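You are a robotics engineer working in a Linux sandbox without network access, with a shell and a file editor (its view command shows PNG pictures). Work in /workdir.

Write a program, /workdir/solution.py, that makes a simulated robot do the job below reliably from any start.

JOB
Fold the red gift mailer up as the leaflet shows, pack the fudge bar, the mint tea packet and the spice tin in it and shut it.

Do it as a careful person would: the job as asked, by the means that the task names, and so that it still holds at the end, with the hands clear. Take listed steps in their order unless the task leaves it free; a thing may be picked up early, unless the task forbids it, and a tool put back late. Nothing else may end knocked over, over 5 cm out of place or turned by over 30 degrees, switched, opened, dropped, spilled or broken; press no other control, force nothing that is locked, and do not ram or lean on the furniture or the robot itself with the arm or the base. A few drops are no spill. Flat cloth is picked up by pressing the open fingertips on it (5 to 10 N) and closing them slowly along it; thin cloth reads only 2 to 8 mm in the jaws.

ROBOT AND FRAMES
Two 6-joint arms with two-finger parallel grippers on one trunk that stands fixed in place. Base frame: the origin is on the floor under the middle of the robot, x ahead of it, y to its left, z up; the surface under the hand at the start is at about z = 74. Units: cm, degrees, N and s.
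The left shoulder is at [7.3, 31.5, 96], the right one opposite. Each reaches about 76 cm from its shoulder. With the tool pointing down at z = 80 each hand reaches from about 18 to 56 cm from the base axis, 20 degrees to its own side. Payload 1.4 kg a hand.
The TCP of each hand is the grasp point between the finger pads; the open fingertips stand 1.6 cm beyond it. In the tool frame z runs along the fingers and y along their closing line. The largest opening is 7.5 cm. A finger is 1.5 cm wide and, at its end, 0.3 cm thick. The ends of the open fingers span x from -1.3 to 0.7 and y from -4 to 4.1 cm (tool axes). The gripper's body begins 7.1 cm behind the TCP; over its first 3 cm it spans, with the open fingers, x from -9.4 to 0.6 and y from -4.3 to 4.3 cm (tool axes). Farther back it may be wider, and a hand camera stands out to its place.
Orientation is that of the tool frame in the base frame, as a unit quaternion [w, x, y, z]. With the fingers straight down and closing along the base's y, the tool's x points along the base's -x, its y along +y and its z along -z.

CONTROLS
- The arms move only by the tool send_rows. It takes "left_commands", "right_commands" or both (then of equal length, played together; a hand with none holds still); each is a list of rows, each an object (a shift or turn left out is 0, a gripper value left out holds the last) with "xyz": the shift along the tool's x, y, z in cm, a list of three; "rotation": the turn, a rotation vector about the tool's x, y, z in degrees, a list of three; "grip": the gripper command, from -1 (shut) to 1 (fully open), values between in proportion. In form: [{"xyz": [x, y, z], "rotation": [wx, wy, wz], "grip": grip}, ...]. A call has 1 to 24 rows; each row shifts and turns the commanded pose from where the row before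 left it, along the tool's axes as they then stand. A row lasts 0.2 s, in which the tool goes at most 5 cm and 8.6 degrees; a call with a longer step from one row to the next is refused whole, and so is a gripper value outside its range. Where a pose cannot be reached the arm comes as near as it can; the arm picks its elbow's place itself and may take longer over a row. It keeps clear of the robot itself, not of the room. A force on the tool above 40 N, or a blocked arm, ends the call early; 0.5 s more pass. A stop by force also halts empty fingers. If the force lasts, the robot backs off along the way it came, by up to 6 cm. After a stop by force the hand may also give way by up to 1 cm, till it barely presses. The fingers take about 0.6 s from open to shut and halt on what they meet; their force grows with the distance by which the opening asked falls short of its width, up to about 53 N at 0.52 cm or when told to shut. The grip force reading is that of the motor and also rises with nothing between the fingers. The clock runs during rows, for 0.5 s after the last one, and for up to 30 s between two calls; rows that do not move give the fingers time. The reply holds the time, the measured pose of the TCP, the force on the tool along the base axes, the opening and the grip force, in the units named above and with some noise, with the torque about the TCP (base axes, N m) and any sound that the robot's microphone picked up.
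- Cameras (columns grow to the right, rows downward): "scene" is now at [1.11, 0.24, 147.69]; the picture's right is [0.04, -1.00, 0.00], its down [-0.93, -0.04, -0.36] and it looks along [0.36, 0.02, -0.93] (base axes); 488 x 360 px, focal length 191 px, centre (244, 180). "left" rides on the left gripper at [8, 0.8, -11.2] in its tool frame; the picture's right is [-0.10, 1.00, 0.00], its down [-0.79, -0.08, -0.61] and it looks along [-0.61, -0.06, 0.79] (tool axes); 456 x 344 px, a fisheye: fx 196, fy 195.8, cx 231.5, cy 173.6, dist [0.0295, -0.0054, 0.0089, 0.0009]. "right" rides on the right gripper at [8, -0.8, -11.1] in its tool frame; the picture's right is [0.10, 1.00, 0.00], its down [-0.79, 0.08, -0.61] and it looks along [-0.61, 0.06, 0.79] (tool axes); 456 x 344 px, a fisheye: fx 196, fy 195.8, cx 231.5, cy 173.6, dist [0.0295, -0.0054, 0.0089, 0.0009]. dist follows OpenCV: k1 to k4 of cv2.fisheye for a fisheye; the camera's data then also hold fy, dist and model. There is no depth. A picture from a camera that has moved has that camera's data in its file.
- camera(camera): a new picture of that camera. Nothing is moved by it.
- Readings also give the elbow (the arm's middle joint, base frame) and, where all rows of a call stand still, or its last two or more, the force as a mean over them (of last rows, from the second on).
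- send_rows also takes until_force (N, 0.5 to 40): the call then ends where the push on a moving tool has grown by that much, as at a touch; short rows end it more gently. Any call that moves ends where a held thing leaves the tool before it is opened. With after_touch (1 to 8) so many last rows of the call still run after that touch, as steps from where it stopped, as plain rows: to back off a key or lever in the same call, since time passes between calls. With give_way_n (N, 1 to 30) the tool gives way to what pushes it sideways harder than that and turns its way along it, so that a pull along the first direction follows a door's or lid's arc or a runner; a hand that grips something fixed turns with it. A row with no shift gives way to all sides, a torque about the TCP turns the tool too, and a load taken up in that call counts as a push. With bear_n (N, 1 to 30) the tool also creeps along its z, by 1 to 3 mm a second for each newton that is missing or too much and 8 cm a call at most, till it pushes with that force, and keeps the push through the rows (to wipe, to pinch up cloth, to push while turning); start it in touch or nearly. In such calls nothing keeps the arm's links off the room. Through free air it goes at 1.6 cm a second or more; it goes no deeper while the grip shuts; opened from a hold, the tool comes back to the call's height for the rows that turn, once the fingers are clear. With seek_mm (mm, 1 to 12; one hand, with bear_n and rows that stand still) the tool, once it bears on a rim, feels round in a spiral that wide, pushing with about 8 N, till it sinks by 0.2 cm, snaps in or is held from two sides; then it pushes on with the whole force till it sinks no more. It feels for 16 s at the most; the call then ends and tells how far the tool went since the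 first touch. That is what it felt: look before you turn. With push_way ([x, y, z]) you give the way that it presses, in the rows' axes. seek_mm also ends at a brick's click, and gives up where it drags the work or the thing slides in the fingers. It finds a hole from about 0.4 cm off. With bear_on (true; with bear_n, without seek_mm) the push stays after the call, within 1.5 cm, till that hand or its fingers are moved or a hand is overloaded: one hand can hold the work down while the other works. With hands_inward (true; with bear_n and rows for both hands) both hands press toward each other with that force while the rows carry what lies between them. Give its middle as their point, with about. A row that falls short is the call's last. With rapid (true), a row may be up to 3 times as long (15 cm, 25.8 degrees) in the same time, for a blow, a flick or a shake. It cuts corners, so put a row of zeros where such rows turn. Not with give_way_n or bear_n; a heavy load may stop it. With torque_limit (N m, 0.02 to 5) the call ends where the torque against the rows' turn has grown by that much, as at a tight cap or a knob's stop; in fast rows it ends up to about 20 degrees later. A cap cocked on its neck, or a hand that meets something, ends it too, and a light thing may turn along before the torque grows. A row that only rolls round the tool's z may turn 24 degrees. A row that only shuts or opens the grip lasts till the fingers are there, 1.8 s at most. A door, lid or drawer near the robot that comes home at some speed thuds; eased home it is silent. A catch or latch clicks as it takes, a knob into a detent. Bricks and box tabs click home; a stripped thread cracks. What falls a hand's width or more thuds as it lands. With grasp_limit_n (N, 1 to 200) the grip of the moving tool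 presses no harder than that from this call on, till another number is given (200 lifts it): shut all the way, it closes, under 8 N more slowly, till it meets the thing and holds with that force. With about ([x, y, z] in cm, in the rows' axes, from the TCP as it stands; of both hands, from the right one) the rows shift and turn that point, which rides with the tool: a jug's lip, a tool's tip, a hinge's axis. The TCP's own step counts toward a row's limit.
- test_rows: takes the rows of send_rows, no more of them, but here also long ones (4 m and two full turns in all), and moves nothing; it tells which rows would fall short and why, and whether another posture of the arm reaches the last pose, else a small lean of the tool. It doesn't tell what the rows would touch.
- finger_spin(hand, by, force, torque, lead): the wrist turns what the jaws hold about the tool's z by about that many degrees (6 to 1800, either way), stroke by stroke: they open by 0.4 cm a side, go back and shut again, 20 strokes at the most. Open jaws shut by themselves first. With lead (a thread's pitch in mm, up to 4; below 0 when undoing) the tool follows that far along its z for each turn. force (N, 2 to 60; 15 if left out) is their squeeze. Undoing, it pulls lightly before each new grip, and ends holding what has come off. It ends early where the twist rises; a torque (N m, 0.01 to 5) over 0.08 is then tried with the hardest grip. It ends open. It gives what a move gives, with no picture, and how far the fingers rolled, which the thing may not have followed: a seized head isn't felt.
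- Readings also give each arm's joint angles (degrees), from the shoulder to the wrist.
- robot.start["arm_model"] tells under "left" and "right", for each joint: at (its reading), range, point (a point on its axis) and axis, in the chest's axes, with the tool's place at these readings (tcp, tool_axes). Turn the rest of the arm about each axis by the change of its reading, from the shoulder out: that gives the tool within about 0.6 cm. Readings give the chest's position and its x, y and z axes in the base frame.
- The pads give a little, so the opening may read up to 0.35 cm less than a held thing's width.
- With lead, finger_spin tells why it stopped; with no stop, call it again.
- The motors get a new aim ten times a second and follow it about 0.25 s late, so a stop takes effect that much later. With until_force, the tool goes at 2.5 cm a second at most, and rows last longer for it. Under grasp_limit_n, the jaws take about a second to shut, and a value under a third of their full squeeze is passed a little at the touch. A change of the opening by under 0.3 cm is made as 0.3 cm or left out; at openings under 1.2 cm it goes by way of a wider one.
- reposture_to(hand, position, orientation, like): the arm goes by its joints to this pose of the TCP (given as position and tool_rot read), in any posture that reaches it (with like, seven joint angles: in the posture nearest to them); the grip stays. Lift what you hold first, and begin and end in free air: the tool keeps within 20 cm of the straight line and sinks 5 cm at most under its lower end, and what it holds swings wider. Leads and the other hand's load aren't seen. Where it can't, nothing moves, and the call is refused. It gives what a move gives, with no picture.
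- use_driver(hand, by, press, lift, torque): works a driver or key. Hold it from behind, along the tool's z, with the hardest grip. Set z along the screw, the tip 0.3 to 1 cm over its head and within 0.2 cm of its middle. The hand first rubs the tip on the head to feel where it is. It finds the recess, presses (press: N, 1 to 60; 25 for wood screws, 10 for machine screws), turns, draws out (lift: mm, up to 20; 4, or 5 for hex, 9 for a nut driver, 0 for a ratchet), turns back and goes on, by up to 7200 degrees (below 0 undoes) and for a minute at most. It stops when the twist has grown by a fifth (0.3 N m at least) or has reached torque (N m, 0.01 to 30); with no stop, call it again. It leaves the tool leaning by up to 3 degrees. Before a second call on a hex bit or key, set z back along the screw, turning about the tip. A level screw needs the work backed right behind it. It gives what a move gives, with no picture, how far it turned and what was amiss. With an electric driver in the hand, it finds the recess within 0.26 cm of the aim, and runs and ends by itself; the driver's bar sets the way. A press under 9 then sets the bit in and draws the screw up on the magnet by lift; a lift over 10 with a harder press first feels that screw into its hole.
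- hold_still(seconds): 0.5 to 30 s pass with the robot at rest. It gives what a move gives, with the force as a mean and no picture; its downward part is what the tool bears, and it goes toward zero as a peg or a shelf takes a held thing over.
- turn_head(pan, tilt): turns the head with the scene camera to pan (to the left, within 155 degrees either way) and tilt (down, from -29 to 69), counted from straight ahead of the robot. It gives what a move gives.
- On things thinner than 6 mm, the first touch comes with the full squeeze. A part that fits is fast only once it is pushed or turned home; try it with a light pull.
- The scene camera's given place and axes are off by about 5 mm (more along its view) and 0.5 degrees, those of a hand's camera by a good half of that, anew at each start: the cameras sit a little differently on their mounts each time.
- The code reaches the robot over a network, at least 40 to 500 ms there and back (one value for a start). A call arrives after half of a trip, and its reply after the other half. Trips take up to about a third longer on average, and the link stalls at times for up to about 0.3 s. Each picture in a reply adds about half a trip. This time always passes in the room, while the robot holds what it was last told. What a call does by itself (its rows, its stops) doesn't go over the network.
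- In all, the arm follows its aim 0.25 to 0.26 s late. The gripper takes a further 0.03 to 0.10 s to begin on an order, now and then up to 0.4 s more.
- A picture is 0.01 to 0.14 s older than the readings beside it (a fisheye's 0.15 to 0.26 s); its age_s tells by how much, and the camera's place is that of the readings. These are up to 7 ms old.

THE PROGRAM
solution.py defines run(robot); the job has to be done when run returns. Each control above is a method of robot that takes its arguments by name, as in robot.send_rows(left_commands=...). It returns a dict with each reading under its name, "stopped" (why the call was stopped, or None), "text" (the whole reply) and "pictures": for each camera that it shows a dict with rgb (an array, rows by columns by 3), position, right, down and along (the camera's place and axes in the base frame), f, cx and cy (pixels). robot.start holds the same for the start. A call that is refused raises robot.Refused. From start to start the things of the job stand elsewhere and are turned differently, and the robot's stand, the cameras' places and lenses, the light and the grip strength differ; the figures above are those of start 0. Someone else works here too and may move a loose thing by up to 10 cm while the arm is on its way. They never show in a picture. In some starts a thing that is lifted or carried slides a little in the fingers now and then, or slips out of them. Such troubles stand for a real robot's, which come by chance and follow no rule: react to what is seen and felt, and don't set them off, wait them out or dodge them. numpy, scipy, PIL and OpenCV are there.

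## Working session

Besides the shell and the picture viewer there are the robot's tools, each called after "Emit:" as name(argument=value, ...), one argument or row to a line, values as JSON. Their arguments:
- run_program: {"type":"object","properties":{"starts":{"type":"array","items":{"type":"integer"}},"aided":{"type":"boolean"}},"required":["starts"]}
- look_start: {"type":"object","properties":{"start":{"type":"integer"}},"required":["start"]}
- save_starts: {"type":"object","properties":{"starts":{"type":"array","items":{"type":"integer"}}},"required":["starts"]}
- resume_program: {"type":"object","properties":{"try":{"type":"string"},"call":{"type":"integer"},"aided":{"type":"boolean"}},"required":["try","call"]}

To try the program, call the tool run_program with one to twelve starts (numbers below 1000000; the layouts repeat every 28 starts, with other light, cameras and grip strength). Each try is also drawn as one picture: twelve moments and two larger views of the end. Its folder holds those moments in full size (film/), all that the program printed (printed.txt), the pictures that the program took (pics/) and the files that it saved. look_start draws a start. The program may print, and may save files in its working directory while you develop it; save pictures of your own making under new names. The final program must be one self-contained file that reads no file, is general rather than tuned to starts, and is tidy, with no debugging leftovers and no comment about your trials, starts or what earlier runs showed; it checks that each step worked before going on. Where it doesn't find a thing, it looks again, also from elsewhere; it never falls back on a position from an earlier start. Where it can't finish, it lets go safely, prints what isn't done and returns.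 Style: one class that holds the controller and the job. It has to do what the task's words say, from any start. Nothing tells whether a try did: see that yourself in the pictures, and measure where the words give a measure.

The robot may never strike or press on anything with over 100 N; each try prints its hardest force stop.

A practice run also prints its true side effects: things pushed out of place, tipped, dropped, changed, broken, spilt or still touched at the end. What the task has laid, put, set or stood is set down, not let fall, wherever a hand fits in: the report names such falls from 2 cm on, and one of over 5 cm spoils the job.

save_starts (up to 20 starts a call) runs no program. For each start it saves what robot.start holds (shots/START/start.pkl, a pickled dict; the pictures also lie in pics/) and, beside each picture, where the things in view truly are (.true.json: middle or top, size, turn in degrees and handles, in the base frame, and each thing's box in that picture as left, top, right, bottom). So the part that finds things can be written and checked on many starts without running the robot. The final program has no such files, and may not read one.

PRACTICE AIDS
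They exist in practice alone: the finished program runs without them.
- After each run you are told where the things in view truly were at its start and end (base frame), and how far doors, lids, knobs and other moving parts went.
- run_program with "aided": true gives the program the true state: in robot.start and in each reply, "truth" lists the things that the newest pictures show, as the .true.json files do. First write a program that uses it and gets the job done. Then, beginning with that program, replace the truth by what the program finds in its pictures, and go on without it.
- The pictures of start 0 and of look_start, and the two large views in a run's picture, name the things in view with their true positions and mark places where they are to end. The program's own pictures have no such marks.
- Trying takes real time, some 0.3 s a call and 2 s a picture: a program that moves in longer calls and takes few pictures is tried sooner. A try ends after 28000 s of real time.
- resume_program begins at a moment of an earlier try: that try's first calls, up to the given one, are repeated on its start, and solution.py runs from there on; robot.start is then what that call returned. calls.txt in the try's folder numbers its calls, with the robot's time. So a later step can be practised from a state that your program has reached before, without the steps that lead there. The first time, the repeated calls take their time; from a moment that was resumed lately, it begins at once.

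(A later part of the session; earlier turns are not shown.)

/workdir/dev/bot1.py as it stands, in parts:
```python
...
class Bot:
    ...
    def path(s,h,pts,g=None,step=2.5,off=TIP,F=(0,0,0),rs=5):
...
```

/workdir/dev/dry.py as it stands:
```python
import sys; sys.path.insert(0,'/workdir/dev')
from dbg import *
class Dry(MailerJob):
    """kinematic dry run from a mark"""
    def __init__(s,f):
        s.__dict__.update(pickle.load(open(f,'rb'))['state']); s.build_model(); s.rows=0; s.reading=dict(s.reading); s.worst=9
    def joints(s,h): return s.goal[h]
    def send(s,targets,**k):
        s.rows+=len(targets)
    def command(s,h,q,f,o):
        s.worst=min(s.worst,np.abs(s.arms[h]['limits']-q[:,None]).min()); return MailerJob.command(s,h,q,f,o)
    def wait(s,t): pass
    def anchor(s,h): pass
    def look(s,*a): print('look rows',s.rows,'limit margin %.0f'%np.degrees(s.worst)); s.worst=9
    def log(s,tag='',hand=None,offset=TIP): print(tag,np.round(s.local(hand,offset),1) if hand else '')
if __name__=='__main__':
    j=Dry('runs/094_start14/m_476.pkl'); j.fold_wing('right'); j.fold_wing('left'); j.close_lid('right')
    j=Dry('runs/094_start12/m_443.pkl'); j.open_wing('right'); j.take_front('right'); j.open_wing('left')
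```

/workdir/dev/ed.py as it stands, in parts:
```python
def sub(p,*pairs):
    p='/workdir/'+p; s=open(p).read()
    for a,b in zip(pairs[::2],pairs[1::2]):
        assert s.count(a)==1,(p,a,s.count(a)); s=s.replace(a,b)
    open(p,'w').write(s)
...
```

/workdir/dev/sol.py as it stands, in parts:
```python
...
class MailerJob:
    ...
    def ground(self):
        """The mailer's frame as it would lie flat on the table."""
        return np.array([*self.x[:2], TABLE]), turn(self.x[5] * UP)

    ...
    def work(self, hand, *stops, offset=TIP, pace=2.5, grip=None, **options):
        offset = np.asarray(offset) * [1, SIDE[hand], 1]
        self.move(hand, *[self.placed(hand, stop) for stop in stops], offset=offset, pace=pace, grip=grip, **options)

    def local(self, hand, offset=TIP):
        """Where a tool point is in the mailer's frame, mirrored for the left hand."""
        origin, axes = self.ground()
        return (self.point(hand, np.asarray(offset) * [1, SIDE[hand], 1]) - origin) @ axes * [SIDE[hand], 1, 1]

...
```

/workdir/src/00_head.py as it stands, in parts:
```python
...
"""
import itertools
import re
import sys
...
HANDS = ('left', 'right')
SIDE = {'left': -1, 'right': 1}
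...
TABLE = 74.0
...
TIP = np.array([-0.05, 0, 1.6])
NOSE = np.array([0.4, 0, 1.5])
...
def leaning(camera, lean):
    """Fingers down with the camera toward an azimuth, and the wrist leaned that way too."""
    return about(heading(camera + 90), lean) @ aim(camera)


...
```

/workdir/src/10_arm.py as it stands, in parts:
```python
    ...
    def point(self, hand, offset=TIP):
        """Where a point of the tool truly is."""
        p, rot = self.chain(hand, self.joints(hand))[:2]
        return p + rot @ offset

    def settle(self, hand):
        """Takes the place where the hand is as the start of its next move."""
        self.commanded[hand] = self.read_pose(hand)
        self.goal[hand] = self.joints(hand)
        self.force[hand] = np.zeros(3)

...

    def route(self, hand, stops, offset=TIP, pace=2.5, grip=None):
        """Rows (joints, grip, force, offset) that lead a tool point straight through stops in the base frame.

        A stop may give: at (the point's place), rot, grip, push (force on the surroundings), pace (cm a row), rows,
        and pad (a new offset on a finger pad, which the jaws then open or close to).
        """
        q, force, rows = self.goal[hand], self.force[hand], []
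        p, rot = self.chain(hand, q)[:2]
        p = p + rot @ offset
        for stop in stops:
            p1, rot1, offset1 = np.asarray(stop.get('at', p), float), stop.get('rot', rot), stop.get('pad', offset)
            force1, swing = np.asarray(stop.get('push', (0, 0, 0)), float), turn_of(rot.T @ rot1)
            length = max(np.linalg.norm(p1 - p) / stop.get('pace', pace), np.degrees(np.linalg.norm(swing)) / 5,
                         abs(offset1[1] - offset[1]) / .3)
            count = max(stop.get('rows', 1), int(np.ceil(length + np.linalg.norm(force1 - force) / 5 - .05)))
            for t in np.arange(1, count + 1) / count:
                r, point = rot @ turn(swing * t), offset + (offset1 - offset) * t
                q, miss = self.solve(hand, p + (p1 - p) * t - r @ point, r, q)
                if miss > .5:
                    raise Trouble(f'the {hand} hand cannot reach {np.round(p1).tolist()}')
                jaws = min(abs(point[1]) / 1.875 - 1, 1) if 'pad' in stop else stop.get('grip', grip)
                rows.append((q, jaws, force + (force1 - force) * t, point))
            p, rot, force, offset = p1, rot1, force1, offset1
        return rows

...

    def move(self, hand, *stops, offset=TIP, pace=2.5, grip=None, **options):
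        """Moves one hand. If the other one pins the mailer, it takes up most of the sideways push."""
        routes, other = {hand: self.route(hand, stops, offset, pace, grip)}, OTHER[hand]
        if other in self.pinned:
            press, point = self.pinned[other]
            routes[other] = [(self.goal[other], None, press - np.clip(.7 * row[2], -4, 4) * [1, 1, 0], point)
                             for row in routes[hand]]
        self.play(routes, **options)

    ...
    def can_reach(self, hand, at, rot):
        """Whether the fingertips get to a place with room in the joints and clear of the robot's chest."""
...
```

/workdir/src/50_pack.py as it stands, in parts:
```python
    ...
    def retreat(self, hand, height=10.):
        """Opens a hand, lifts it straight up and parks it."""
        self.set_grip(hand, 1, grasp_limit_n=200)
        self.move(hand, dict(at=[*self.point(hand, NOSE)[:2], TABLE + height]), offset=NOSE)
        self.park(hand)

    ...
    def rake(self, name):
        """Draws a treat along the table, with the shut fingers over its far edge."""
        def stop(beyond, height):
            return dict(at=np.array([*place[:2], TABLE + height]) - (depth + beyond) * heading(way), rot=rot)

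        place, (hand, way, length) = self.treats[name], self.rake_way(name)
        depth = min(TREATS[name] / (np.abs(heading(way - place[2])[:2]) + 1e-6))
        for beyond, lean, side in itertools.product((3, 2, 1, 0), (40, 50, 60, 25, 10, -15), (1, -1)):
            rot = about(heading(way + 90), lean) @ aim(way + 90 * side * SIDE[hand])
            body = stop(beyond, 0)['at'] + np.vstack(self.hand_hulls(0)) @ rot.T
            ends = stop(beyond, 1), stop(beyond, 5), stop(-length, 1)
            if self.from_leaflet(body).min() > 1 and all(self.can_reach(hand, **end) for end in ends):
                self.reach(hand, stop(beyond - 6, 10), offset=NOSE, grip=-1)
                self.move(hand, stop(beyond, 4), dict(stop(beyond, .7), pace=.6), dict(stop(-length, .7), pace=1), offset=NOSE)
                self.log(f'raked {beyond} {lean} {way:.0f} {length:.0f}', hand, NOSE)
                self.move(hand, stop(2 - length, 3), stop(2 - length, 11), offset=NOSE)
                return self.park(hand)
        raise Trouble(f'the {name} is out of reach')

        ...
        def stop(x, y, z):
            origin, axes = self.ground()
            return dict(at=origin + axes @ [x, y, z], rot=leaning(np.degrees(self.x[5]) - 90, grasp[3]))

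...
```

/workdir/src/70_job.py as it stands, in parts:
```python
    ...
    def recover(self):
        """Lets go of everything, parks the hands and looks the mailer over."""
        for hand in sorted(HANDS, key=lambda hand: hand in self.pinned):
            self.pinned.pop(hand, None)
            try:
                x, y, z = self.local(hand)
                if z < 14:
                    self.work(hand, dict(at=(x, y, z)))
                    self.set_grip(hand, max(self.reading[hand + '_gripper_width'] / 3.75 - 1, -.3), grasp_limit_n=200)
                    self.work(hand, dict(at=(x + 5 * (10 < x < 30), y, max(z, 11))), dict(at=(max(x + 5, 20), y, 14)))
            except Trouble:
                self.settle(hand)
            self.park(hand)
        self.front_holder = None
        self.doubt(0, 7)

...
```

```bash
cd /workdir; for r in 098_start12 098_start14 100_start53 100_start39; do grep -B3 -A4 -E "gripped \S+ \S+ \S+ d \S+ at \S+,(3\.[0-9]|1\.[0-9]|0\.9) " runs/$r/out.txt | cut -c1-140; echo; done; grep -h " laid " runs/098_start*/out.txt runs/100_start*/out.txt | awk '{printf "%s %s %s | ", $4,$6,$8; if(NR%4==0) print ""}'
```

```text
== 168 call 168 t=296.9
185 mint tea packet [49.1 38.6 18.2] seen [49.4 39.2 16.1] 0.84 (0, 28) | 36.0,0.7,76.5 -99 t25 front=27 back=23 lid=6
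188 mint tea packet [49.4 39.2 16.1] seen [49.8 39.  13.9] 0.78 (0, 28) | 36.0,0.7,76.5 -99 t25 front=18 back=23 lid=-2
192 gripped 4.73 6.5 0.1 d -40.1,6.2,3.8 at -40.2,6.0,3.5 F -3,4,2 | 36.0,0.7,76.5 -99 t25 front=26 back=24 lid=5
194 set d -45.3,6.3,4.2 at -45.3,6.1,3.8 F -0,-2,5 | 36.0,0.7,76.5 -99 t25 front=26 back=24 lid=4
200 L place_blank<raise_front [tip4 front-12 back-8 lid+9] | 36.0,0.7,76.5 -99 t25 front=28 back=22 lid=6 flap=15?
200 plan 3 [10.8  0. ] right 24.2+2.7j 9.0 to 37.7+8.8j 263 | 36.0,0.7,76.5 -99 t25 front=37 back=32 lid=-12 flap=15?
202 pushed 94 -0.04 d 16.0,5.3,0.2 at 17.6,4.2,0.2 F 9,-8,3 | 38.4,7.7,76.5 -100 t25 front=25 back=24 lid=3 flap=15?

== 458 call 458 t=787.6
464 mint tea packet [60.3 35.8 63.2] seen [60.6 36.6 63.2] 0.81 (0, 28) | 39.1,-0.2,74.1 -91 t0 front=90? back=89 lid=-28 flap=72 lfe=90? lb
467 mint tea packet [60.6 36.6 63.2] seen [61.  37.  61.1] 0.76 (0, 28) | 39.1,-0.2,74.1 -91 t0 front=90? back=89 lid=-28 flap=72 lfe=90? lb
471 gripped 4.68 5.7 0.1 d -37.5,21.2,0.4 at -37.5,21.5,1.1 F -0,-1,-0 | 39.1,-0.2,74.1 -91 t0 front=90? back=89 lid=-28 flap=72 lfe=90? lbe
475 L pack<step2 [] | 39.1,-0.2,74.1 -91 t0 front=91 back=89 lid=-28 flap=72 lfe=90? lbe=90? lw=-10 lo=90 lt=81 li=99 rfe=90? rbe=90? ro=90 
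477 laid d 2.9,0.5,0.6 at 3.0,0.3,1.0 F -3,-4,8 | 39.5,-0.4,74.1 -90 t0 front=91 back=89 lid=-27 flap=72? lfe=90? lbe=90? lw=-10 lo=90 lt=80
481 L pack<step2 [lid-7] | 39.5,-0.4,74.1 -90 t0 front=90? back=87 lid=-22 flap=72? lfe=90? lbe=90? lw=-10 lo=90 lt=80 li=99 rfe=90? rbe=90?
481 >> the spice tin is not packed | 39.5,-0.4,74.1 -90 t0 front=90? back=87 lid=-22 flap=72? lfe=90? lbe=90? lw=-10 lo=90 lt=80 li=99 rfe=9

== 431 call 431 t=791.6
437 fudge bar [ 57.1  41.9 118.9] seen [ 56.8  42.4 114.6] 0.69 (0, 28) | 38.1,-1.2,74.1 -92 t0 front=91? back=89 lid=-26 flap=70 lfe=90? lb
440 fudge bar [ 56.8  42.4 114.6] seen [ 56.9  42.1 112.5] 0.71 (0, 28) | 38.1,-1.2,74.1 -92 t0 front=91? back=89 lid=-26 flap=70? lfe=90? l
444 gripped 4.17 4.2 0.2 d -41.5,19.5,0.5 at -41.3,19.7,1.2 F -2,7,-1 | 38.1,-1.2,74.1 -92 t0 front=91? back=89 lid=-26 flap=70? lfe=90? lbe
448 L pack<pack [0.3,0.5,0.4] | 38.1,-1.2,74.1 -92 t0 front=91 back=89 lid=-26 flap=70 lfe=90? lbe=90? lo=90 lt=80 li=99 rfe=90? rbe=90? rw=
450 laid d -2.8,1.3,0.6 at -2.6,1.3,1.1 F -1,-4,6 | 38.1,-1.2,74.1 -92 t0 front=91 back=89 lid=-26 flap=70? lfe=90? lbe=90? lo=90 lt=80 li=9
454 L pack<pack [0.3,0.5,0.3 lid-8] | 38.1,-1.2,74.1 -92 t0 front=90? back=86 lid=-19 flap=71? lfe=90? lbe=90? lo=90 lt=80 li=99 rfe=90? rbe
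  items fud [39.4, 1.5, 75.2] box [-1.3, 0.8, 1.2] -3 t0 | min [40.9, 41.4, 74.9] box [-41.2, 2.4, 0.9] 19 t0 | spi [48.6, -41.6, 74.9] box 

== 437 call 437 t=762.7
443 mint tea packet [ 62.5  33.7 127.5] seen [ 62.9  33.4 129.6] 0.84 (0, 32) | 38.6,-1.2,74.1 -91 t0 front=90? back=89 lid=-28 flap=72 lfe=
446 mint tea packet [ 62.9  33.4 129.6] seen [ 63.   32.9 129.6] 0.76 (0, 32) | 38.6,-1.2,74.1 -91 t0 front=90? back=89 lid=-28 flap=72? lfe
450 gripped 4.72 6.2 0.0 d -33.0,24.6,0.4 at -33.0,24.9,0.9 F -2,10,0 | 38.6,-1.2,74.1 -91 t0 front=90? back=89 lid=-28 flap=72? lfe=90? lbe
454 L pack<pack [-0.3,-0.2,-0.1 flap+5] | 38.6,-1.2,74.1 -91 t0 front=91 back=89 lid=-28 flap=72 lfe=90? lbe=90? lo=90 lt=80 li=99 rfe=90? r
456 laid d 2.9,1.6,0.6 at 3.0,1.7,1.2 F -3,-4,7 | 39.0,-1.4,74.1 -91 t0 front=91 back=89 lid=-28 flap=72? lfe=90? lbe=90? lo=90 lt=80 li=99 
NOTE 457 left hand out of reach, approached as far as the arm can row 1 (row 1: the arm can't take that pose from this posture; short by 0.0
462 L pack<pack [back+4 lid-8] | 39.0,-1.4,74.1 -91 t0 front=89? back=86 lid=-20 flap=78? lfe=90? lbe=90? lo=90 lt=80 li=99 rfe=90? rbe=90? 

-2.8,0.5,0.6 -2.7,0.3,0.8 2,-0,9 | 2.9,0.5,0.6 2.9,0.0,0.9 -2,-4,8 | 0.0,0.5,2.4 -0.2,0.7,2.5 1,-1,6 | -2.8,0.5,0.6 -2.9,0.3,0.9 -0,-1,8 | 
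2.9,0.5,0.6 3.0,0.3,1.0 -3,-4,8 | 0.0,0.5,2.4 -0.1,0.5,2.7 -1,-1,7 | -2.8,0.5,0.6 -2.8,0.6,1.2 1,-0,8 | 2.9,0.5,0.6 3.0,0.5,0.7 -1,-2,7 | 
0.0,0.5,2.4 -0.1,0.6,2.7 -1,-2,7 | -2.8,0.5,0.6 -2.5,0.5,1.1 -1,-2,8 | 2.9,0.5,0.6 2.9,0.7,0.7 2,0,7 | 0.0,0.5,2.4 -0.3,0.6,2.8 -0,-1,7 | 
-2.8,0.5,0.6 -2.9,0.3,0.8 -0,-3,7 | 2.9,0.5,0.6 2.9,0.4,0.8 -2,-2,8 | 0.0,0.5,2.4 -0.1,0.5,2.6 -1,-0,7 | -2.8,0.5,0.6 -2.9,0.5,0.9 2,-0,8 | 
2.9,0.5,0.6 2.8,0.7,0.9 1,-1,6 | 0.0,0.5,2.4 0.1,0.5,2.6 -2,-1,8 | -2.8,0.5,0.6 -2.9,0.1,0.9 0,-2,8 | 2.9,0.5,0.6 2.8,0.2,0.8 4,1,9 | 
0.0,0.5,2.4 -0.1,0.2,2.5 -1,-1,5 | -2.8,0.5,0.6 -2.6,0.4,0.7 2,-1,6 | 2.9,0.5,0.6 2.8,0.3,0.7 0,-1,7 | 0.0,0.5,2.4 -0.1,0.6,2.8 -1,0,8 | 
-2.8,0.5,0.6 -2.9,0.3,0.7 0,-1,8 | 2.9,0.5,0.6 2.9,0.5,1.0 -1,-2,8 | 0.0,0.5,2.4 -0.1,0.7,2.8 -2,-1,7 | -2.8,0.5,0.6 -2.7,0.5,0.7 1,-2,7 | 
2.9,0.5,0.6 2.8,0.4,0.8 -0,0,6 | 0.0,0.5,2.4 -0.1,0.4,2.7 1,-3,6 | -2.8,1.3,0.6 -2.7,1.2,0.8 -1,-2,6 | 2.9,1.6,0.6 2.9,1.5,1.1 -2,-2,6 | 
0.0,1.1,2.4 -0.4,1.3,2.6 1,-3,7 | -2.8,1.3,0.6 -2.9,1.0,0.8 1,-1,7 | 2.9,1.6,0.6 3.0,1.7,1.0 -3,-4,5 | 0.0,1.1,2.4 -0.1,1.0,2.7 -2,-1,7 | 
-2.8,1.3,0.6 -2.9,1.0,0.8 1,-1,7 | 2.9,1.6,0.6 2.9,1.6,0.9 -0,-3,6 | 0.0,1.1,2.4 -0.1,1.0,2.8 -0,-2,6 | -2.8,1.3,0.6 -2.6,0.9,0.7 0,-2,6 | 
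2.9,1.6,0.6 3.1,1.2,1.1 0,-2,7 | 0.0,1.1,2.4 -0.3,1.1,2.9 -0,-3,7 | -2.8,1.3,0.6 -2.8,1.0,1.3 1,-3,9 | 2.9,1.6,0.6 2.8,1.2,1.6 -3,-5,10 | 
0.0,1.1,2.4 0.2,0.9,2.9 3,-4,9 | -2.8,1.3,0.6 -2.9,1.3,0.7 -0,-2,5 | 2.9,1.6,0.6 3.0,1.7,1.2 -3,-4,7 | 0.0,1.1,2.4 -0.0,0.9,2.7 -1,-0,6 | 
-2.8,1.3,0.6 -2.6,1.1,1.0 2,-1,9 | 2.9,1.6,0.6 2.9,1.5,0.9 -0,-2,6 | 0.0,1.1,2.4 -0.1,1.0,2.7 2,-5,8 | -2.8,1.3,0.6 -3.0,1.2,1.1 -1,-3,9 | 
2.9,1.6,0.6 2.7,1.5,0.9 -0,-2,5 | 0.0,1.1,2.4 -0.5,1.1,3.1 2,-3,7 | -2.8,1.3,0.6 -2.5,1.9,0.6 -1,-5,11 | 2.9,1.6,0.6 3.5,2.6,0.6 -1,-4,9 | 
0.0,1.1,2.4 -0.3,1.1,2.6 1,-3,5 | -2.8,1.3,0.6 -2.7,1.3,1.1 -1,-3,8 | 2.9,1.6,0.6 2.9,1.3,0.8 -1,-2,6 | 0.0,1.1,2.4 -0.3,1.4,2.7 -1,-1,5 | 
-2.8,1.3,0.6 0.8,7.9,7.1 -5,-7,23 | -22.0,-1.1,3.5 -22.1,0.2,3.0 -4,-5,1 | -22.1,-1.0,3.5 -22.6,0.4,3.2 3,4,-2 | -22.1,-1.0,3.5 -22.5,0.1,2.6 -3,-3,1 | 
-22.1,-1.0,3.5 -22.5,0.6,3.2 -3,-6,1 | -2.8,1.3,0.6 -2.6,1.3,1.1 -1,-4,6 | 2.9,1.6,0.6 3.1,1.5,1.0 -3,-4,6 | 0.0,1.1,2.4 -0.2,1.2,2.9 1,-2,7 | 
```

```bash
cd /workdir; cat src/20_see.py
```

```text
    # ---------------------------------------------------------------- the mailer's model

    def build_model(self):
        """Samples the panels' edges, and draws a map that tells the panel at each place of the flat blank."""
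        self.panel_map = np.full((1000, 1100), -1, np.int16)
        points, normals, panels = [], [], []
        self.moved_by = np.zeros((len(NAMES), len(NAMES)), bool)
        for i, (parent, _, _, outline) in enumerate(PANELS.values()):
            outline = np.array(outline, float)
            cv2.fillPoly(self.panel_map, [np.round((outline + [27.5, 16]) * 320 - 8).astype(np.int32)], i, shift=4)
            if parent:
                self.moved_by[i] = self.moved_by[NAMES.index(parent)]
                self.moved_by[i, i] = True
            for a, b in zip(outline, np.roll(outline, -1, 0)):
                count = int(np.linalg.norm(b - a) / .7)
                along = unit(b - a)
                for t in (np.arange(count) + 1) / (count + 1):
                    points.append([*(a + (b - a) * t), CARD / 2])
                    normals.append([along[1], -along[0], 0])
                    panels.append(i)
        self.edge_points, self.edge_normals, self.edge_panels = np.array(points), np.array(normals), np.array(panels)

    def frame(self, x=None):
        """Origin and axes of the mailer."""
        x = self.x if x is None else x
        return x[:3] + TABLE * UP, turn([x[3], x[4], 0]) @ turn(x[5] * UP)

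    def angle(self, name):
        return np.degrees(self.x[CREASE[name]])

    def unfold(self, x):
        """For each panel the map from the flat blank to the base frame, and the twist of its crease."""
        shift, rot = self.frame(x)
        rots, shifts, twists = [rot], [shift], [np.zeros(6)]
        for name in NAMES[1:]:
            parent, pivot, axis, _ = PANELS[name]
            i, pivot, axis = NAMES.index(parent), np.array([*pivot, CARD / 2]), np.array([*axis, 0.])
            at, way = rots[i] @ pivot + shifts[i], rots[i] @ axis
            rots.append(rots[i] @ turn(axis * x[CREASE[name]]))
            shifts.append(at - rots[-1] @ pivot)
            twists.append(np.r_[way, cross(at, way)])
        return np.array(rots), np.array(shifts), np.array(twists)

    def cast(self, rots, shifts, origin, rays, panels=np.arange(len(NAMES))):
        """The nearest of some panels (-1 for none) that each ray meets, and its distance."""
        starts = np.einsum('kij,ki->kj', rots[panels], origin - shifts[panels])[:, None]
        ways = rays @ rots[panels]
        depth = (CARD / 2 - starts[..., 2]) / np.where(np.abs(ways[..., 2]) < 1e-6, 1e-6, ways[..., 2])
        columns, rows = (np.clip((starts[..., i] + depth * ways[..., i] + corner) * 20, 0, last).astype(int)
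                         for i, corner, last in ((0, 27.5, 1099), (1, 16, 999)))
        hit = (self.panel_map[rows, columns] == panels[:, None]) & (depth > 0)
        depth = np.where(hit, depth, np.inf)
        return np.where(hit.any(0), panels[depth.argmin(0)], -1), depth.min(0)

    # ---------------------------------------------------------------- cameras

    def shoot(self, camera):
        """Takes a picture and keeps with it what the fitting needs."""
        view = dict(self.robot.camera(camera=camera)['pictures'][camera], name=camera)
        view['at'] = np.array(view['position'], float)
        view['axes'] = Rotation.from_matrix(np.column_stack([view['right'], view['down'], view['along']])).as_matrix()
        view['error'] = np.zeros(7)
        view['arms'] = {hand: (self.joints(hand), self.reading[hand + '_gripper_width']) for hand in HANDS}
        if camera in HANDS:
            view['q'] = self.read_joints(camera)
            view['bend'] = self.bend(camera, view['q'])
            p, rot = self.chain(camera, view['q'])[:2]
            view['at'], view['axes'] = (view['at'] - p) @ rot, rot.T @ view['axes']
        return self.develop(view)

    def develop(self, view):
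        rgb = cv2.GaussianBlur(view['rgb'].astype(np.float32), (0, 0), .7)
        view['light'] = np.log(rgb.sum(2) + 20)
        view['red'] = rgb[..., 0] - 1.25 * rgb[..., 1]
        view['redness'] = (rgb[..., 0] - rgb[..., 1]) / (rgb[..., 0] + rgb[..., 1] + 10)
        view['clear'] = self.clear_of_robot(view)
        tint = -np.diff(np.log(rgb + 6))
        pixel = self.pixels(view, self.table_grid(1, 0)[22:-22, 28:56])
        pixel = pixel[(sample(view['clear'], pixel) > 0) & (sample(view['redness'], pixel) < .28)]
        for i, name in enumerate(('warm', 'yellow')):
            view[name] = tint[..., i] - (np.median(sample(tint[..., i], pixel)) if len(pixel) else 0)
        return view

    def place_camera(self, view, x=None):
        """A view's camera pose, the pose of what carries it, and the twists of its mount and of the view's own error."""
        x = self.x if x is None else x
        name = view['name']
        if name in HANDS:
            p, rot, points, axes = self.chain(name, view['q'] + view['bend'] + x[OFFSET[name]] + view['error'][:6])
        else:
            p, rot = np.zeros(3), np.eye(3)
        mount = x[MOUNT[name]] + (0 if name in HANDS else view['error'][:6])
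        at, look = p + rot @ (view['at'] + mount[:3]), rot @ turn(mount[3:]) @ view['axes']
        mount_twists = np.block([[np.zeros((3, 3)), rot.T], [rot.T, cross(at, rot.T)]])
        return at, look, (p, rot), mount_twists, np.hstack([axes, cross(points, axes)]) if name in HANDS else mount_twists

    def project(self, view, local, x=None):
        """Pixels of points given in a camera's own axes."""
        scale = 1 + (self.x if x is None else x)[LENS[view['name']]]
        if view.get('model') == 'fisheye':
            radius = np.hypot(local[..., 0], local[..., 1]) + 1e-9
            theta = np.minimum(np.arctan2(radius, local[..., 2]), 1.5)
            scale = scale * theta * np.polyval([*view['dist'][::-1], 1], theta ** 2) / radius
        else:
            scale = scale / np.maximum(local[..., 2], 1)
        return local[..., :2] * scale[..., None] * [view['f'], view.get('fy', view['f'])] + [view['cx'], view['cy']]

    def pixels(self, view, points):
        at, look = self.place_camera(view)[:2]
        return self.project(view, (points - at) @ look)

    def clear_of_robot(self, view):
        """Mask of the pixels that neither the arms nor the fisheye's rim hide."""
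        height, width = view['rgb'].shape[:2]
        mask = np.zeros((height, width), np.uint8)
        mask[4:-4, 4:-4] = 1
        if view['name'] in HANDS:
            mask &= cv2.circle(np.zeros_like(mask), (width // 2, height // 2), width // 2 - 10, 1, -1)
        at, look = self.place_camera(view)[:2]
        for hand, (q, opening) in view['arms'].items():
            p, rot, points, _ = self.chain(hand, q)
            own = hand == view['name']
            if own:
                p, rot = self.place_camera(view)[2]
            for hull in self.hand_hulls(opening)[:4 if own else 5]:
                local = (p + filled(hull) @ rot.T - at) @ look
                local = local[unit(local)[:, 2] > .15]
                if len(local) > 2:
                    corners = cv2.convexHull(np.round(self.project(view, local)).astype(np.int32))
                    cv2.fillConvexPoly(mask, corners, 0)
                    cv2.polylines(mask, [corners], True, 0, 7)
            for a, b in [] if own else zip(points[1:5], points[2:6]):
                for local in (np.linspace(a, b, 10) - at) @ look:
                    if unit(local)[2] > .2:
                        radius = view['f'] * 4.8 / max(np.linalg.norm(local), 6)
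                        cv2.circle(mask, tuple(int(v) for v in self.project(view, local)), int(radius), 0, -1)
        return mask

    # ---------------------------------------------------------------- fitting the model to pictures

    def visible_edges(self, view, x, rots, shifts):
        """The model's edge points that a view should show: place, panel, pixel, outward normal and kind."""
        at, look = self.place_camera(view, x)[:2]
        rot, panels = rots[self.edge_panels], self.edge_panels
        middle = np.einsum('nij,nj->ni', rot, self.edge_points) + shifts[panels]
        outward, face = np.einsum('nij,nj->ni', rot, self.edge_normals), rot[:, :, 2]
        distance = np.linalg.norm(middle - at, axis=1)
        ray = (middle - at) / distance[:, None]
        slant = (ray * face).sum(1)
        points = middle - face * np.sign(slant)[:, None] * CARD / 2
        across = unit(cross(ray, cross(face, outward)))
        across *= np.sign((across * outward).sum(1))[:, None]
        pixel = self.project(view, (points - at) @ look, x)
        along = unit(self.project(view, (points + .05 * cross(face, outward) - at) @ look, x) - pixel)
        normal = along[:, ::-1] * [1, -1]
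        normal *= np.sign(((self.project(view, (points + .05 * across - at) @ look, x) - pixel) * normal).sum(1))[:, None]
        margin = across * (2.5 / view['f'])
        inside, _ = self.cast(rots, shifts, at, ray - margin)
        outside, behind = self.cast(rots, shifts, at, ray + margin)
        beyond, _ = self.cast(rots, shifts, at, ray + 2 * margin)
        contrast = np.abs((face * rots[outside, :, 2]).sum(1)) < .8
        silhouette = (outside < 0) & (beyond < 0)
        overlap = (outside >= 0) & (outside != panels) & ((behind > distance + 2) | contrast & (behind > distance - 1))
        keep = (inside == panels) & (np.abs(slant) > .12) & (silhouette | overlap) & (((points - at) @ look)[:, 2] > 1)
        for reach in (-3, 3):
            keep &= sample(view['clear'], pixel + reach * normal) > 0
        return points[keep], panels[keep], pixel[keep], normal[keep], silhouette[keep]

    def edge_strength(self, view, pixel, normal, silhouette, steps):
        """How much each place along the normals looks like the edge: red to not red, or a step of light."""
        places = pixel[:, None] + steps[:, None] * normal[:, None]
        red, light = sample(view['red'], places), sample(view['light'], places)
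        inner = sample(view['red'], places - 2.5 * normal[:, None])
        is_red = sample(view['redness'], places - 2.5 * normal[:, None]) > .3
        stays_red = sample(view['redness'], places + 2.5 * normal[:, None]) > .3
        fall = -gaussian_filter1d(red, 1.2, order=1, mode='nearest') * 6 / np.maximum(inner, 15)
        step = np.abs(gaussian_filter1d(light, 1.2, order=1, mode='nearest')) * 30
        strength = np.where(silhouette[:, None], fall * ~stays_red, np.minimum(step, .6 + .1 * step) * stays_red)
        return strength * is_red * (sample(view['clear'], places) > 0)

    def best_step(self, strength, steps, reach):
        """Offset of the likeliest edge along each normal, and its strength."""
        peaks = (strength[:, 1:-1] >= strength[:, :-2]) & (strength[:, 1:-1] >= strength[:, 2:])
        best = (peaks * strength[:, 1:-1] * np.exp(-.5 * (steps[1:-1] / reach) ** 2)).argmax(1) + 1
        before, peak, after = (strength[np.arange(len(best)), best + k] for k in (-1, 0, 1))
        between = np.clip(.5 * (after - before) / np.maximum(2 * peak - before - after, 1e-6), -.5, .5)
        return steps[best] + .5 * between, peak

    def finger_edges(self, view, x, steps, reach):
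        """Matches the open fingers' outlines, which tell how the camera sits on the hand."""
        at, look, (p, rot) = self.place_camera(view, x)[:3]
        points, normals = [], []
        for side in (1, -1):
            for i, (a, b) in enumerate(np.array(FINGER_EDGES) * [1, side, 1]):
                line = p + np.linspace(a, b, 2 + int(np.linalg.norm(b - a) / .5)) @ rot.T
                pixel = self.project(view, (line - at) @ look, x)
                normal = unit(np.gradient(pixel, axis=0))[:, ::-1] * [1, -1]
                points.append(line)
                normals.append(normal * np.sign(normal[:, :1]) * side * (1 if i < 2 else -1))
        points, normal = np.vstack(points), np.vstack(normals)
        places = self.project(view, (points - at) @ look, x)[:, None] + steps[:, None] * normal[:, None]
        rise = gaussian_filter1d(sample(view['rgb'][..., 0].astype(np.float32), places), 1.6, order=1, mode='nearest') / 15
        found, strength = self.best_step(rise, steps, reach)
        return points, normal, found, np.clip(2 * strength - .6, 0, 1)

    def wrenches(self, view, x, points, normal):
        """How far each edge moves along its normal in the picture, for a twist of its point and for the lens."""
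        at, look = self.place_camera(view, x)[:2]
        local = (points - at) @ look
        pixel = self.project(view, local, x)
        pull = np.stack([((self.project(view, local + .01 * row, x) - pixel) * normal).sum(1) for row in look], 1) * 100
        return np.hstack([cross(points, pull), pull]), ((pixel - [view['cx'], view['cy']]) * normal).sum(1)

    def fit(self, views, reaches=(6, 4, 3, 2, 1.5, 1.5), start=None, fingers=False):
        """Fits the estimate to the edges in some views. Gives the state, its covariance and the edges' agreement."""
        x = (self.x if start is None else start).copy()
        size = SIZE + 7 * len(views)
        prior = np.zeros((size, size))
        prior[:SIZE, :SIZE] = np.linalg.inv(self.cov)
        for i, view in enumerate(views):
            spread = np.radians([.12, .12, .15, .25, .25, .3]) if view['name'] in HANDS else [.03] * 3 + [.0005] * 3
            own = np.arange(7) + SIZE + 7 * i
            prior[own, own] = np.r_[spread, .3] ** -2.
            view['error'] = np.zeros(7)
        for reach in reaches:
            steps = np.arange(-2 * reach - 1, 2 * reach + 1.1, .5)
            rots, shifts, twists = self.unfold(x)
            pose_twists = np.block([[np.zeros((3, 3)), np.eye(3)], [np.eye(3), cross(shifts[0], np.eye(3))]])
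            normal_matrix = prior.copy()
            gradient = -prior @ np.concatenate([x - self.x] + [view['error'] for view in views])
            seen, matched = np.zeros(len(NAMES)), np.zeros(len(NAMES))
            for i, view in enumerate(views):
                name, own = view['name'], SIZE + 7 * i
                mount_twists, own_twists = self.place_camera(view, x)[3:]
                points, panels, pixel, normal, silhouette = self.visible_edges(view, x, rots, shifts)
                found, strength = self.best_step(self.edge_strength(view, pixel, normal, silhouette, steps), steps, reach)
                miss = found - view['error'][6] * silhouette
                trust = np.clip(3 * strength - .6, 0, 1) * np.where(silhouette, 1, .3)
                wrench, zoom = self.wrenches(view, x, points, normal)
                jac = np.zeros((len(points), size))
                jac[:, POSE] = wrench @ pose_twists.T
                jac[:, 6:22] = (wrench @ twists.T * self.moved_by[panels])[:, 1:]
                jac[:, MOUNT[name]] = -wrench @ mount_twists.T
                jac[:, own:own + 6] = -wrench @ own_twists.T
                jac[:, own + 6], jac[:, LENS[name]] = silhouette, zoom
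                if name in HANDS:
                    jac[:, OFFSET[name]] = jac[:, own:own + 6]
                np.add.at(seen, panels, np.where(silhouette, 1, .3))
                np.add.at(matched, panels, trust * (np.abs(miss) < 1.5))
                if fingers and name in HANDS:
                    points, normal, finger_miss, finger_trust = self.finger_edges(view, x, steps, reach)
                    wrench, zoom = self.wrenches(view, x, points, normal)
                    more = np.zeros((len(points), size))
                    more[:, MOUNT[name]], more[:, LENS[name]] = -wrench @ mount_twists.T, zoom
                    jac, miss, trust = np.vstack([jac, more]), np.r_[miss, finger_miss], np.r_[trust, finger_trust]
                weight = trust / (1 + (miss / (.6 * reach)) ** 2) ** 2 / max(1, .6 * reach) ** 2
                normal_matrix += (jac.T * weight) @ jac
                gradient += jac.T @ (weight * miss)
            step = np.linalg.solve(normal_matrix, gradient)
            x += step[:SIZE]
            for i, view in enumerate(views):
                view['error'] = view['error'] + step[SIZE + 7 * i:SIZE + 7 * i + 7]
        return dict(x=x, cov=np.linalg.inv(normal_matrix)[:SIZE, :SIZE], seen=seen, matched=matched,
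                    share=matched.sum() / (seen.sum() + 1), errors=[view['error'] for view in views])

    def accept(self, views, result):
        self.x, self.cov = result['x'], result['cov']
        for view, error in zip(views, result['errors']):
            view['error'] = error
            if view['name'] in HANDS:
                self.drift[view['name']] = error[:6]

    def doubt(self, shift, bend=0.):
        """Widens the estimate of the mailer's place by some cm, and of its bent, loose creases by some degrees."""
        self.cov[POSE, POSE] += np.diag(np.square([shift, shift, 0, 0, 0, shift / 12]))
        for name, i in CREASE.items():
            self.cov[i, i] += np.radians(.05 + np.clip(abs(self.angle(name)) / 3, 0, bend) * (not self.is_fixed(name))) ** 2

    def expect(self, spread, hand='', **angles):
        """Sets creases, those of a side for its hand, to the angles that a move should have left them at."""
        for name, angle in angles.items():
            i = CREASE[name if name in CREASE else f"{hand} {name.replace('_', ' ')}"]
            self.cov[i] = self.cov[:, i] = 0
            self.x[i], self.cov[i, i] = np.radians(angle), np.radians(spread) ** 2

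    def expect_tip(self, tipped):
        """Sets the base flat on the table, or tipped up about its back crease with the back wall flat instead."""
        origin, axes = self.frame()
        hinge, way = origin + axes @ [0, 5.65, 0], np.r_[5.65, -heading(np.degrees(self.x[5]))[:2]] * tipped
        link = np.eye(SIZE)
        link[2:5] = np.outer(way, link[CREASE['back']])
        self.x, self.cov = link @ self.x, link @ self.cov @ link.T
        self.x[:3] = np.r_[hinge[:2], 0] - self.frame()[1] @ [0, 5.65, 0]
        self.cov[2:5, 2:5] += np.radians(2) ** 2 * np.outer(way, way) + 1e-6 * np.eye(3)

    def table_grid(self, cell, height=CARD):
        xs, ys = np.meshgrid(np.arange(5, 95, cell), np.arange(-70, 70, cell))
        return np.stack([xs, ys, np.full_like(xs, TABLE + height)], -1)

    def search(self, view, turns):
        """Slides and turns the mailer's silhouette over the scene picture; gives the state that covers the red best."""
        cell, x = .7, self.x.copy()
        grid = self.table_grid(cell)
        pixel = self.pixels(view, grid)
        red = (np.where(sample(view['redness'], pixel) > .3, 1, -1) * sample(view['clear'], pixel)).astype(np.float32)
        red = cv2.copyMakeBorder(red, 48, 48, 48, 48, cv2.BORDER_CONSTANT, value=0)
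        at = self.place_camera(view)[0]
        patch = np.stack([*np.meshgrid(np.arange(-48, 49) * cell, np.arange(-48, 49) * cell), np.zeros((97, 97))], -1)
        rays = unit(patch + [x[0], x[1], TABLE + CARD] - at).reshape(-1, 3)
        best = -np.inf, x
        for change in turns:
            trial = x.copy()
            trial[5] += np.radians(change)
            shape = (self.cast(*self.unfold(trial)[:2], at, rays)[0] >= 0).reshape(97, 97).astype(np.float32)
            scores = cv2.matchTemplate(red, shape, cv2.TM_CCORR)
            row, column = np.unravel_index(scores.argmax(), scores.shape)
            if scores[row, column] > best[0]:
                trial[:2] = grid[row, column, :2]
                best = scores[row, column], trial
        return best[1]

    def look(self, shift=.4):
        """Brings the estimate up to date, after the mailer may have moved by some cm. Gives the head's view."""
        hands = [hand for hand in HANDS if shift < 3 and abs(self.point(hand)[1]) < 41]
        if hands:
            self.wait(.5)
        self.doubt(shift, 1.5 if hands else .5)
        views = [self.shoot(camera) for camera in ('scene', *hands)]
        self.update(views, shift)
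        return views[0]

    def sight_lines(self, view):
        """A camera's place, rays toward the mailer, and the area of red (above 0) or of other things that each shows."""
        at, look = self.place_camera(view)[:2]
        way = self.frame()[0] + self.frame()[1] @ [0, 5, 4] - at
        step = .7 / np.clip(np.linalg.norm(way), 27, 70)
        turns = np.stack(np.meshgrid(*[np.arange(-1.15, 1.15, step)] * 2), -1).reshape(-1, 2)
        theta = np.linalg.norm(turns, axis=1, keepdims=True)
        local = np.hstack([turns * np.sinc(theta / np.pi), np.cos(theta)])
        local = local[np.linalg.norm(cross(local, way @ look), axis=1) < 34]
        pixel = self.project(view, local)
        lit = np.clip(2 * (sample(view['light'], pixel) - 4.6), 0, 1)
        area = .5 * np.clip((sample(view['redness'], pixel) - .3) / .06, -lit, 1) * sample(view['clear'], pixel)
        return at, local[area != 0] @ look.T, area[area != 0]

    def merit(self, lines, result):
        """How well a fit explains the pictures: by the red that its panels cover, and by their edges."""
        rots, shifts, _ = self.unfold(result['x'])
        covered = sum(area[self.cast(rots, shifts, at, rays)[0] >= 0].sum() for at, rays, area in lines)
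        return covered + (.8 * result['matched'] - .3 * result['seen']).sum()

    def scan(self, lines, x, name):
        """The angle at which a crease's panels cover the red best, and what that gains over its angle in x."""
        moved, x, now = self.moved_by[:, NAMES.index(name)], x.copy(), x[CREASE[name]]
        rots, shifts, _ = self.unfold(x)
        free = [self.cast(rots, shifts, at, rays, np.flatnonzero(~moved))[0] < 0 for at, rays, _ in lines]
        lines = [(at, rays[kept], area[kept]) for (at, rays, area), kept in zip(lines, free)]
        angles, gains = np.r_[now, np.radians(np.arange(*SWING[name.split()[-1]], 6))], []
        for x[CREASE[name]] in angles:
            rots, shifts, _ = self.unfold(x)
            gains.append(sum(area[self.cast(rots, shifts, at, rays, np.flatnonzero(moved))[0] >= 0].sum() for at, rays, area in lines))
        gains = np.array(gains) - gains[0] - 2 * np.abs(angles - now)
        return gains.max(), angles[gains.argmax()]

    def refit(self, views, lines, tipped):
        """Fits the estimate, then tries other angles for the creases that are unsure or whose edges aren't found."""
        spreads, tried = np.degrees(np.sqrt(np.diag(self.cov))), {'back'} if tipped else set()
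        best = self.fit(views)
        best['merit'] = self.merit(lines, best)
        for _ in range(4):
            missed = (best['seen'] - 1.6 * best['matched']) @ self.moved_by
            names = [name for i, name in enumerate(NAMES) if name.split()[-1] in SWING and name not in tried
                     and not self.is_fixed(name) and (missed[i] > 2 or spreads[CREASE[name]] > 4.5)]
            gain, angle, name = max([(*self.scan(lines, best['x'], name), name) for name in names] + [(0, 0, '')])
            if gain < 3:
                break
            tried.add(name)
            kept = self.x.copy(), self.cov.copy()
            self.expect(8, **{name: np.degrees(angle)})
            other = self.fit(views)
            other['merit'] = self.merit(lines, other)
            if other['merit'] > best['merit'] + 3:
                best = other
            else:
                self.x, self.cov = kept
        return best

    def is_fixed(self, name):
        """Whether a latched side holds a crease."""
        words = name.split()
        return bool(self.done) if name in ('front', 'back') else words[0] in self.done and words[-1] != 'wing'

    def update(self, views, shift):
        """Fits the estimate to some views, and searches the table for the mailer if it isn't where it should be."""
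        prior, lines, results = (self.x, self.cov), [self.sight_lines(view) for view in views], []
        may_tip = not self.pinned and 1.5 < self.angle('back') < 55
        for searching in (False, True)[shift >= 3:]:
            for tipped in (False, True)[:1 + may_tip]:
                self.x, self.cov = prior
                self.expect_tip(tipped)
                if searching:
                    self.doubt(3)
                    self.x = self.search(views[0], range(-32, 33, 4))
                results.append(self.refit(views, lines, tipped))
                results[-1]['merit'] -= 10 * searching
            best = max(results, key=lambda result: result['merit'])
            if best['share'] > .6:
                break
        self.accept(views, best)
```

```bash
cd /workdir; cat dev/ed.py; python3 - <<'E'
import sys; sys.path.insert(0,'/workdir/dev'); from ed import *
# arm: moves that go as far as they can
sub('src/10_arm.py',
"    def route(self, hand, stops, offset=TIP, pace=2.5, grip=None):",
"    def route(self, hand, stops, offset=TIP, pace=2.5, grip=None, partly=False):",
"""        and pad (a new offset on a finger pad, which the jaws then open or close to).
""","""        and pad (a new offset on a finger pad, which the jaws then open or close to). With partly, the rows end
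        where the arm's reach does.
""",
"""                if miss > .5:
                    raise""","""                if miss > .5 and partly:
                    return rows
                if miss > .5:
                    raise""",
"    def move(self, hand, *stops, offset=TIP, pace=2.5, grip=None, **options):",
"    def move(self, hand, *stops, offset=TIP, pace=2.5, grip=None, partly=False, **options):",
"{hand: self.route(hand, stops, offset, pace, grip)}","{hand: self.route(hand, stops, offset, pace, grip, partly)}")
sub('src/70_job.py',
"""            try:
                x, y, z = self.local(hand)
                if z < 14:
                    self.work(hand, dict(at=(x, y, z)))
""","""            x, y, z = self.local(hand)
            if z < 14:
                with contextlib.suppress(Trouble):
                    self.work(hand, dict(at=(x, y, z)), partly=True)
""",
"""dict(at=(max(x + 5, 20), y, 14)))
            except Trouble:
                self.settle(hand)
""","""dict(at=(max(x + 5, 20), y, 14)), partly=True)
""")
sub('src/00_head.py',"import itertools\n","import contextlib\nimport itertools\n")
sub('src/50_pack.py',
"""        self.move(hand, dict(at=[*self.point(hand, NOSE)[:2], TABLE + height]), offset=NOSE)
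""","""        self.move(hand, dict(at=[*self.point(hand, NOSE)[:2], TABLE + height]), offset=NOSE, partly=True)
""",
"ends = stop(beyond, 1), stop(beyond, 5), stop(-length, 1)","ends = stop(beyond, 1), stop(beyond, 5), stop(-length, 1), stop(2 - length, 5)",
"self.move(hand, stop(2 - length, 3), stop(2 - length, 11), offset=NOSE)","self.move(hand, stop(2 - length, 3), stop(2 - length, 11), offset=NOSE, partly=True)")
E
cat > /tmp/r.py <<'E'
import sys; sys.path.insert(0,'/workdir/dev')
from dry import *
j=Dry('runs/100_start52/m_483.pkl')
for hand in HANDS:
  for lean in (24,28,32):
    o=''
    for bx,by,yaw in ((38.5,0,-90),(37,-1.5,-93),(37,1.5,-87),(37,1.5,-93),(40,0,-90),(36,0,-90)):
        j.x[[0,1,5]]=bx,by,np.radians(yaw); origin,axes=j.ground(); top=[]
        for x in (22*SIDE[hand],10*SIDE[hand],2.9,-2.8):
            z=8
            while z<16 and j.can_reach(hand,origin+axes@[x,-1,z+.5],leaning(yaw-90,lean)): z+=.5
            top.append(z)
        o+=str(top)
    print(hand,lean,o)
E
bash dev/build.sh; python3 /tmp/r.py
```

```text
def sub(p,*pairs):
    p='/workdir/'+p; s=open(p).read()
    for a,b in zip(pairs[::2],pairs[1::2]):
        assert s.count(a)==1,(p,a,s.count(a)); s=s.replace(a,b)
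    open(p,'w').write(s)
def method(p,name,new):
    """replace a method by text"""
    import re
    p='/workdir/'+p; s=open(p).read(); a=s.index(f'    def {name}('); m=re.search(r'\n\n+    (def |# ---)',s[a:]); b=a+m.start()+1 if m else len(s)
    open(p,'w').write(s[:a]+new.strip('\n')+'\n'+s[b:] if new else s[:a]+s[b:].lstrip('\n'))
left 24 [16.0, 16.0, 16.0, 16.0][16.0, 16.0, 16.0, 16.0][16.0, 16.0, 16.0, 16.0][16.0, 16.0, 16.0, 16.0][16.0, 16.0, 16.0, 16.0][16.0, 16.0, 16.0, 16.0]
left 28 [16.0, 16.0, 16.0, 16.0][16.0, 16.0, 16.0, 16.0][16.0, 16.0, 16.0, 16.0][16.0, 16.0, 16.0, 16.0][16.0, 16.0, 16.0, 16.0][16.0, 16.0, 16.0, 16.0]
left 32 [16.0, 16.0, 16.0, 16.0][16.0, 16.0, 16.0, 16.0][16.0, 16.0, 16.0, 16.0][16.0, 16.0, 16.0, 16.0][16.0, 16.0, 16.0, 16.0][16.0, 16.0, 16.0, 16.0]
right 24 [16.0, 16.0, 16.0, 16.0][16.0, 16.0, 16.0, 16.0][16.0, 16.0, 16.0, 16.0][16.0, 16.0, 16.0, 16.0][16.0, 16.0, 16.0, 16.0][16.0, 16.0, 16.0, 16.0]
right 28 [16.0, 16.0, 16.0, 16.0][16.0, 16.0, 16.0, 16.0][16.0, 16.0, 16.0, 16.0][16.0, 16.0, 16.0, 16.0][16.0, 16.0, 16.0, 16.0][16.0, 16.0, 16.0, 16.0]
right 32 [16.0, 16.0, 16.0, 16.0][16.0, 16.0, 16.0, 16.0][16.0, 16.0, 16.0, 16.0][16.0, 16.0, 16.0, 16.0][16.0, 16.0, 16.0, 16.0][16.0, 16.0, 16.0, 16.0]
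```

```bash
cd /workdir; grep -h "^bias" runs/09[4-9]_start*/out.txt runs/100_start*/out.txt | sed 's/.*place//' | sort | uniq -c | sort -rn | head -8; grep -n -A14 "def work_place" src/35_push.py; grep -h "L take_front" runs/09[4-9]_start*/out.txt runs/100_start*/out.txt | sed 's/.*| //' | awk '{split($1,a,","); print a[2]}' | sort -n | sed -n '1,4p;$p'; cat runs/100_start34/printed.txt | tail -5
```

```text
     21  (np.complex128(39+0j), np.float64(-1.5707963267948966))
      4  (np.complex128(39.5+0j), np.float64(-1.5707963267948966))
      2  (np.complex128(42+0j), np.float64(-1.710422666954443))
      2  (np.complex128(41+0j), np.float64(-1.6406094968746698))
      2  (np.complex128(37.5+0j), np.float64(-1.5707963267948966))
      2  (np.complex128(36.5+6j), np.float64(-1.5707963267948966))
      1  (np.complex128(36.5+0j), np.float64(-1.5707963267948966))
      1  (np.complex128(35+6j), np.float64(-1.5707963267948966))
16:    def work_place(self):
17-        """The pose (place, yaw) nearest to the best one that leaves room between the table's edge and the leaflet."""
18-        x, y, yaw = np.meshgrid(np.arange(35, 44, .5), np.arange(-6, 6.1), [-90, -94, -98])
19-        gap = self.leaflet_gap(x + 1j * y, np.radians(yaw))
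20-        cost = (np.abs(x - 39) + .2 * np.abs(y) + .1 * (-90 - yaw) + 5 * np.maximum(x - 39.5 + (yaw + 90) / 2.5, 0)
21-                + 3 * np.maximum(self.edge[0] + 10.5 - x, 0) + 3 * np.maximum(1.5 - gap, 0))
22-        best = cost.argmin()
23-        return x.flat[best] + 1j * y.flat[best], np.radians(yaw.flat[best])
24-
25-    def misplaced(self, place, yaw, goal, slack=1.):
26-        """How many cm the blank has to go till it is near enough to a goal."""
27-        off, swing = place - goal[0], (yaw - goal[1] + np.pi) % (2 * np.pi) - np.pi
28-        return (np.hypot(np.maximum(np.abs(off.real) - slack, 0), np.maximum(np.abs(off.imag) - 2 * slack, 0))
29-                + SLIDE_RADIUS * np.maximum(np.abs(swing) - np.radians(2.5) * slack, 0) + np.maximum(34.4 - place.real, 0))
30-
-16.4
-8.3
-7.3
-3.2
7.5
```

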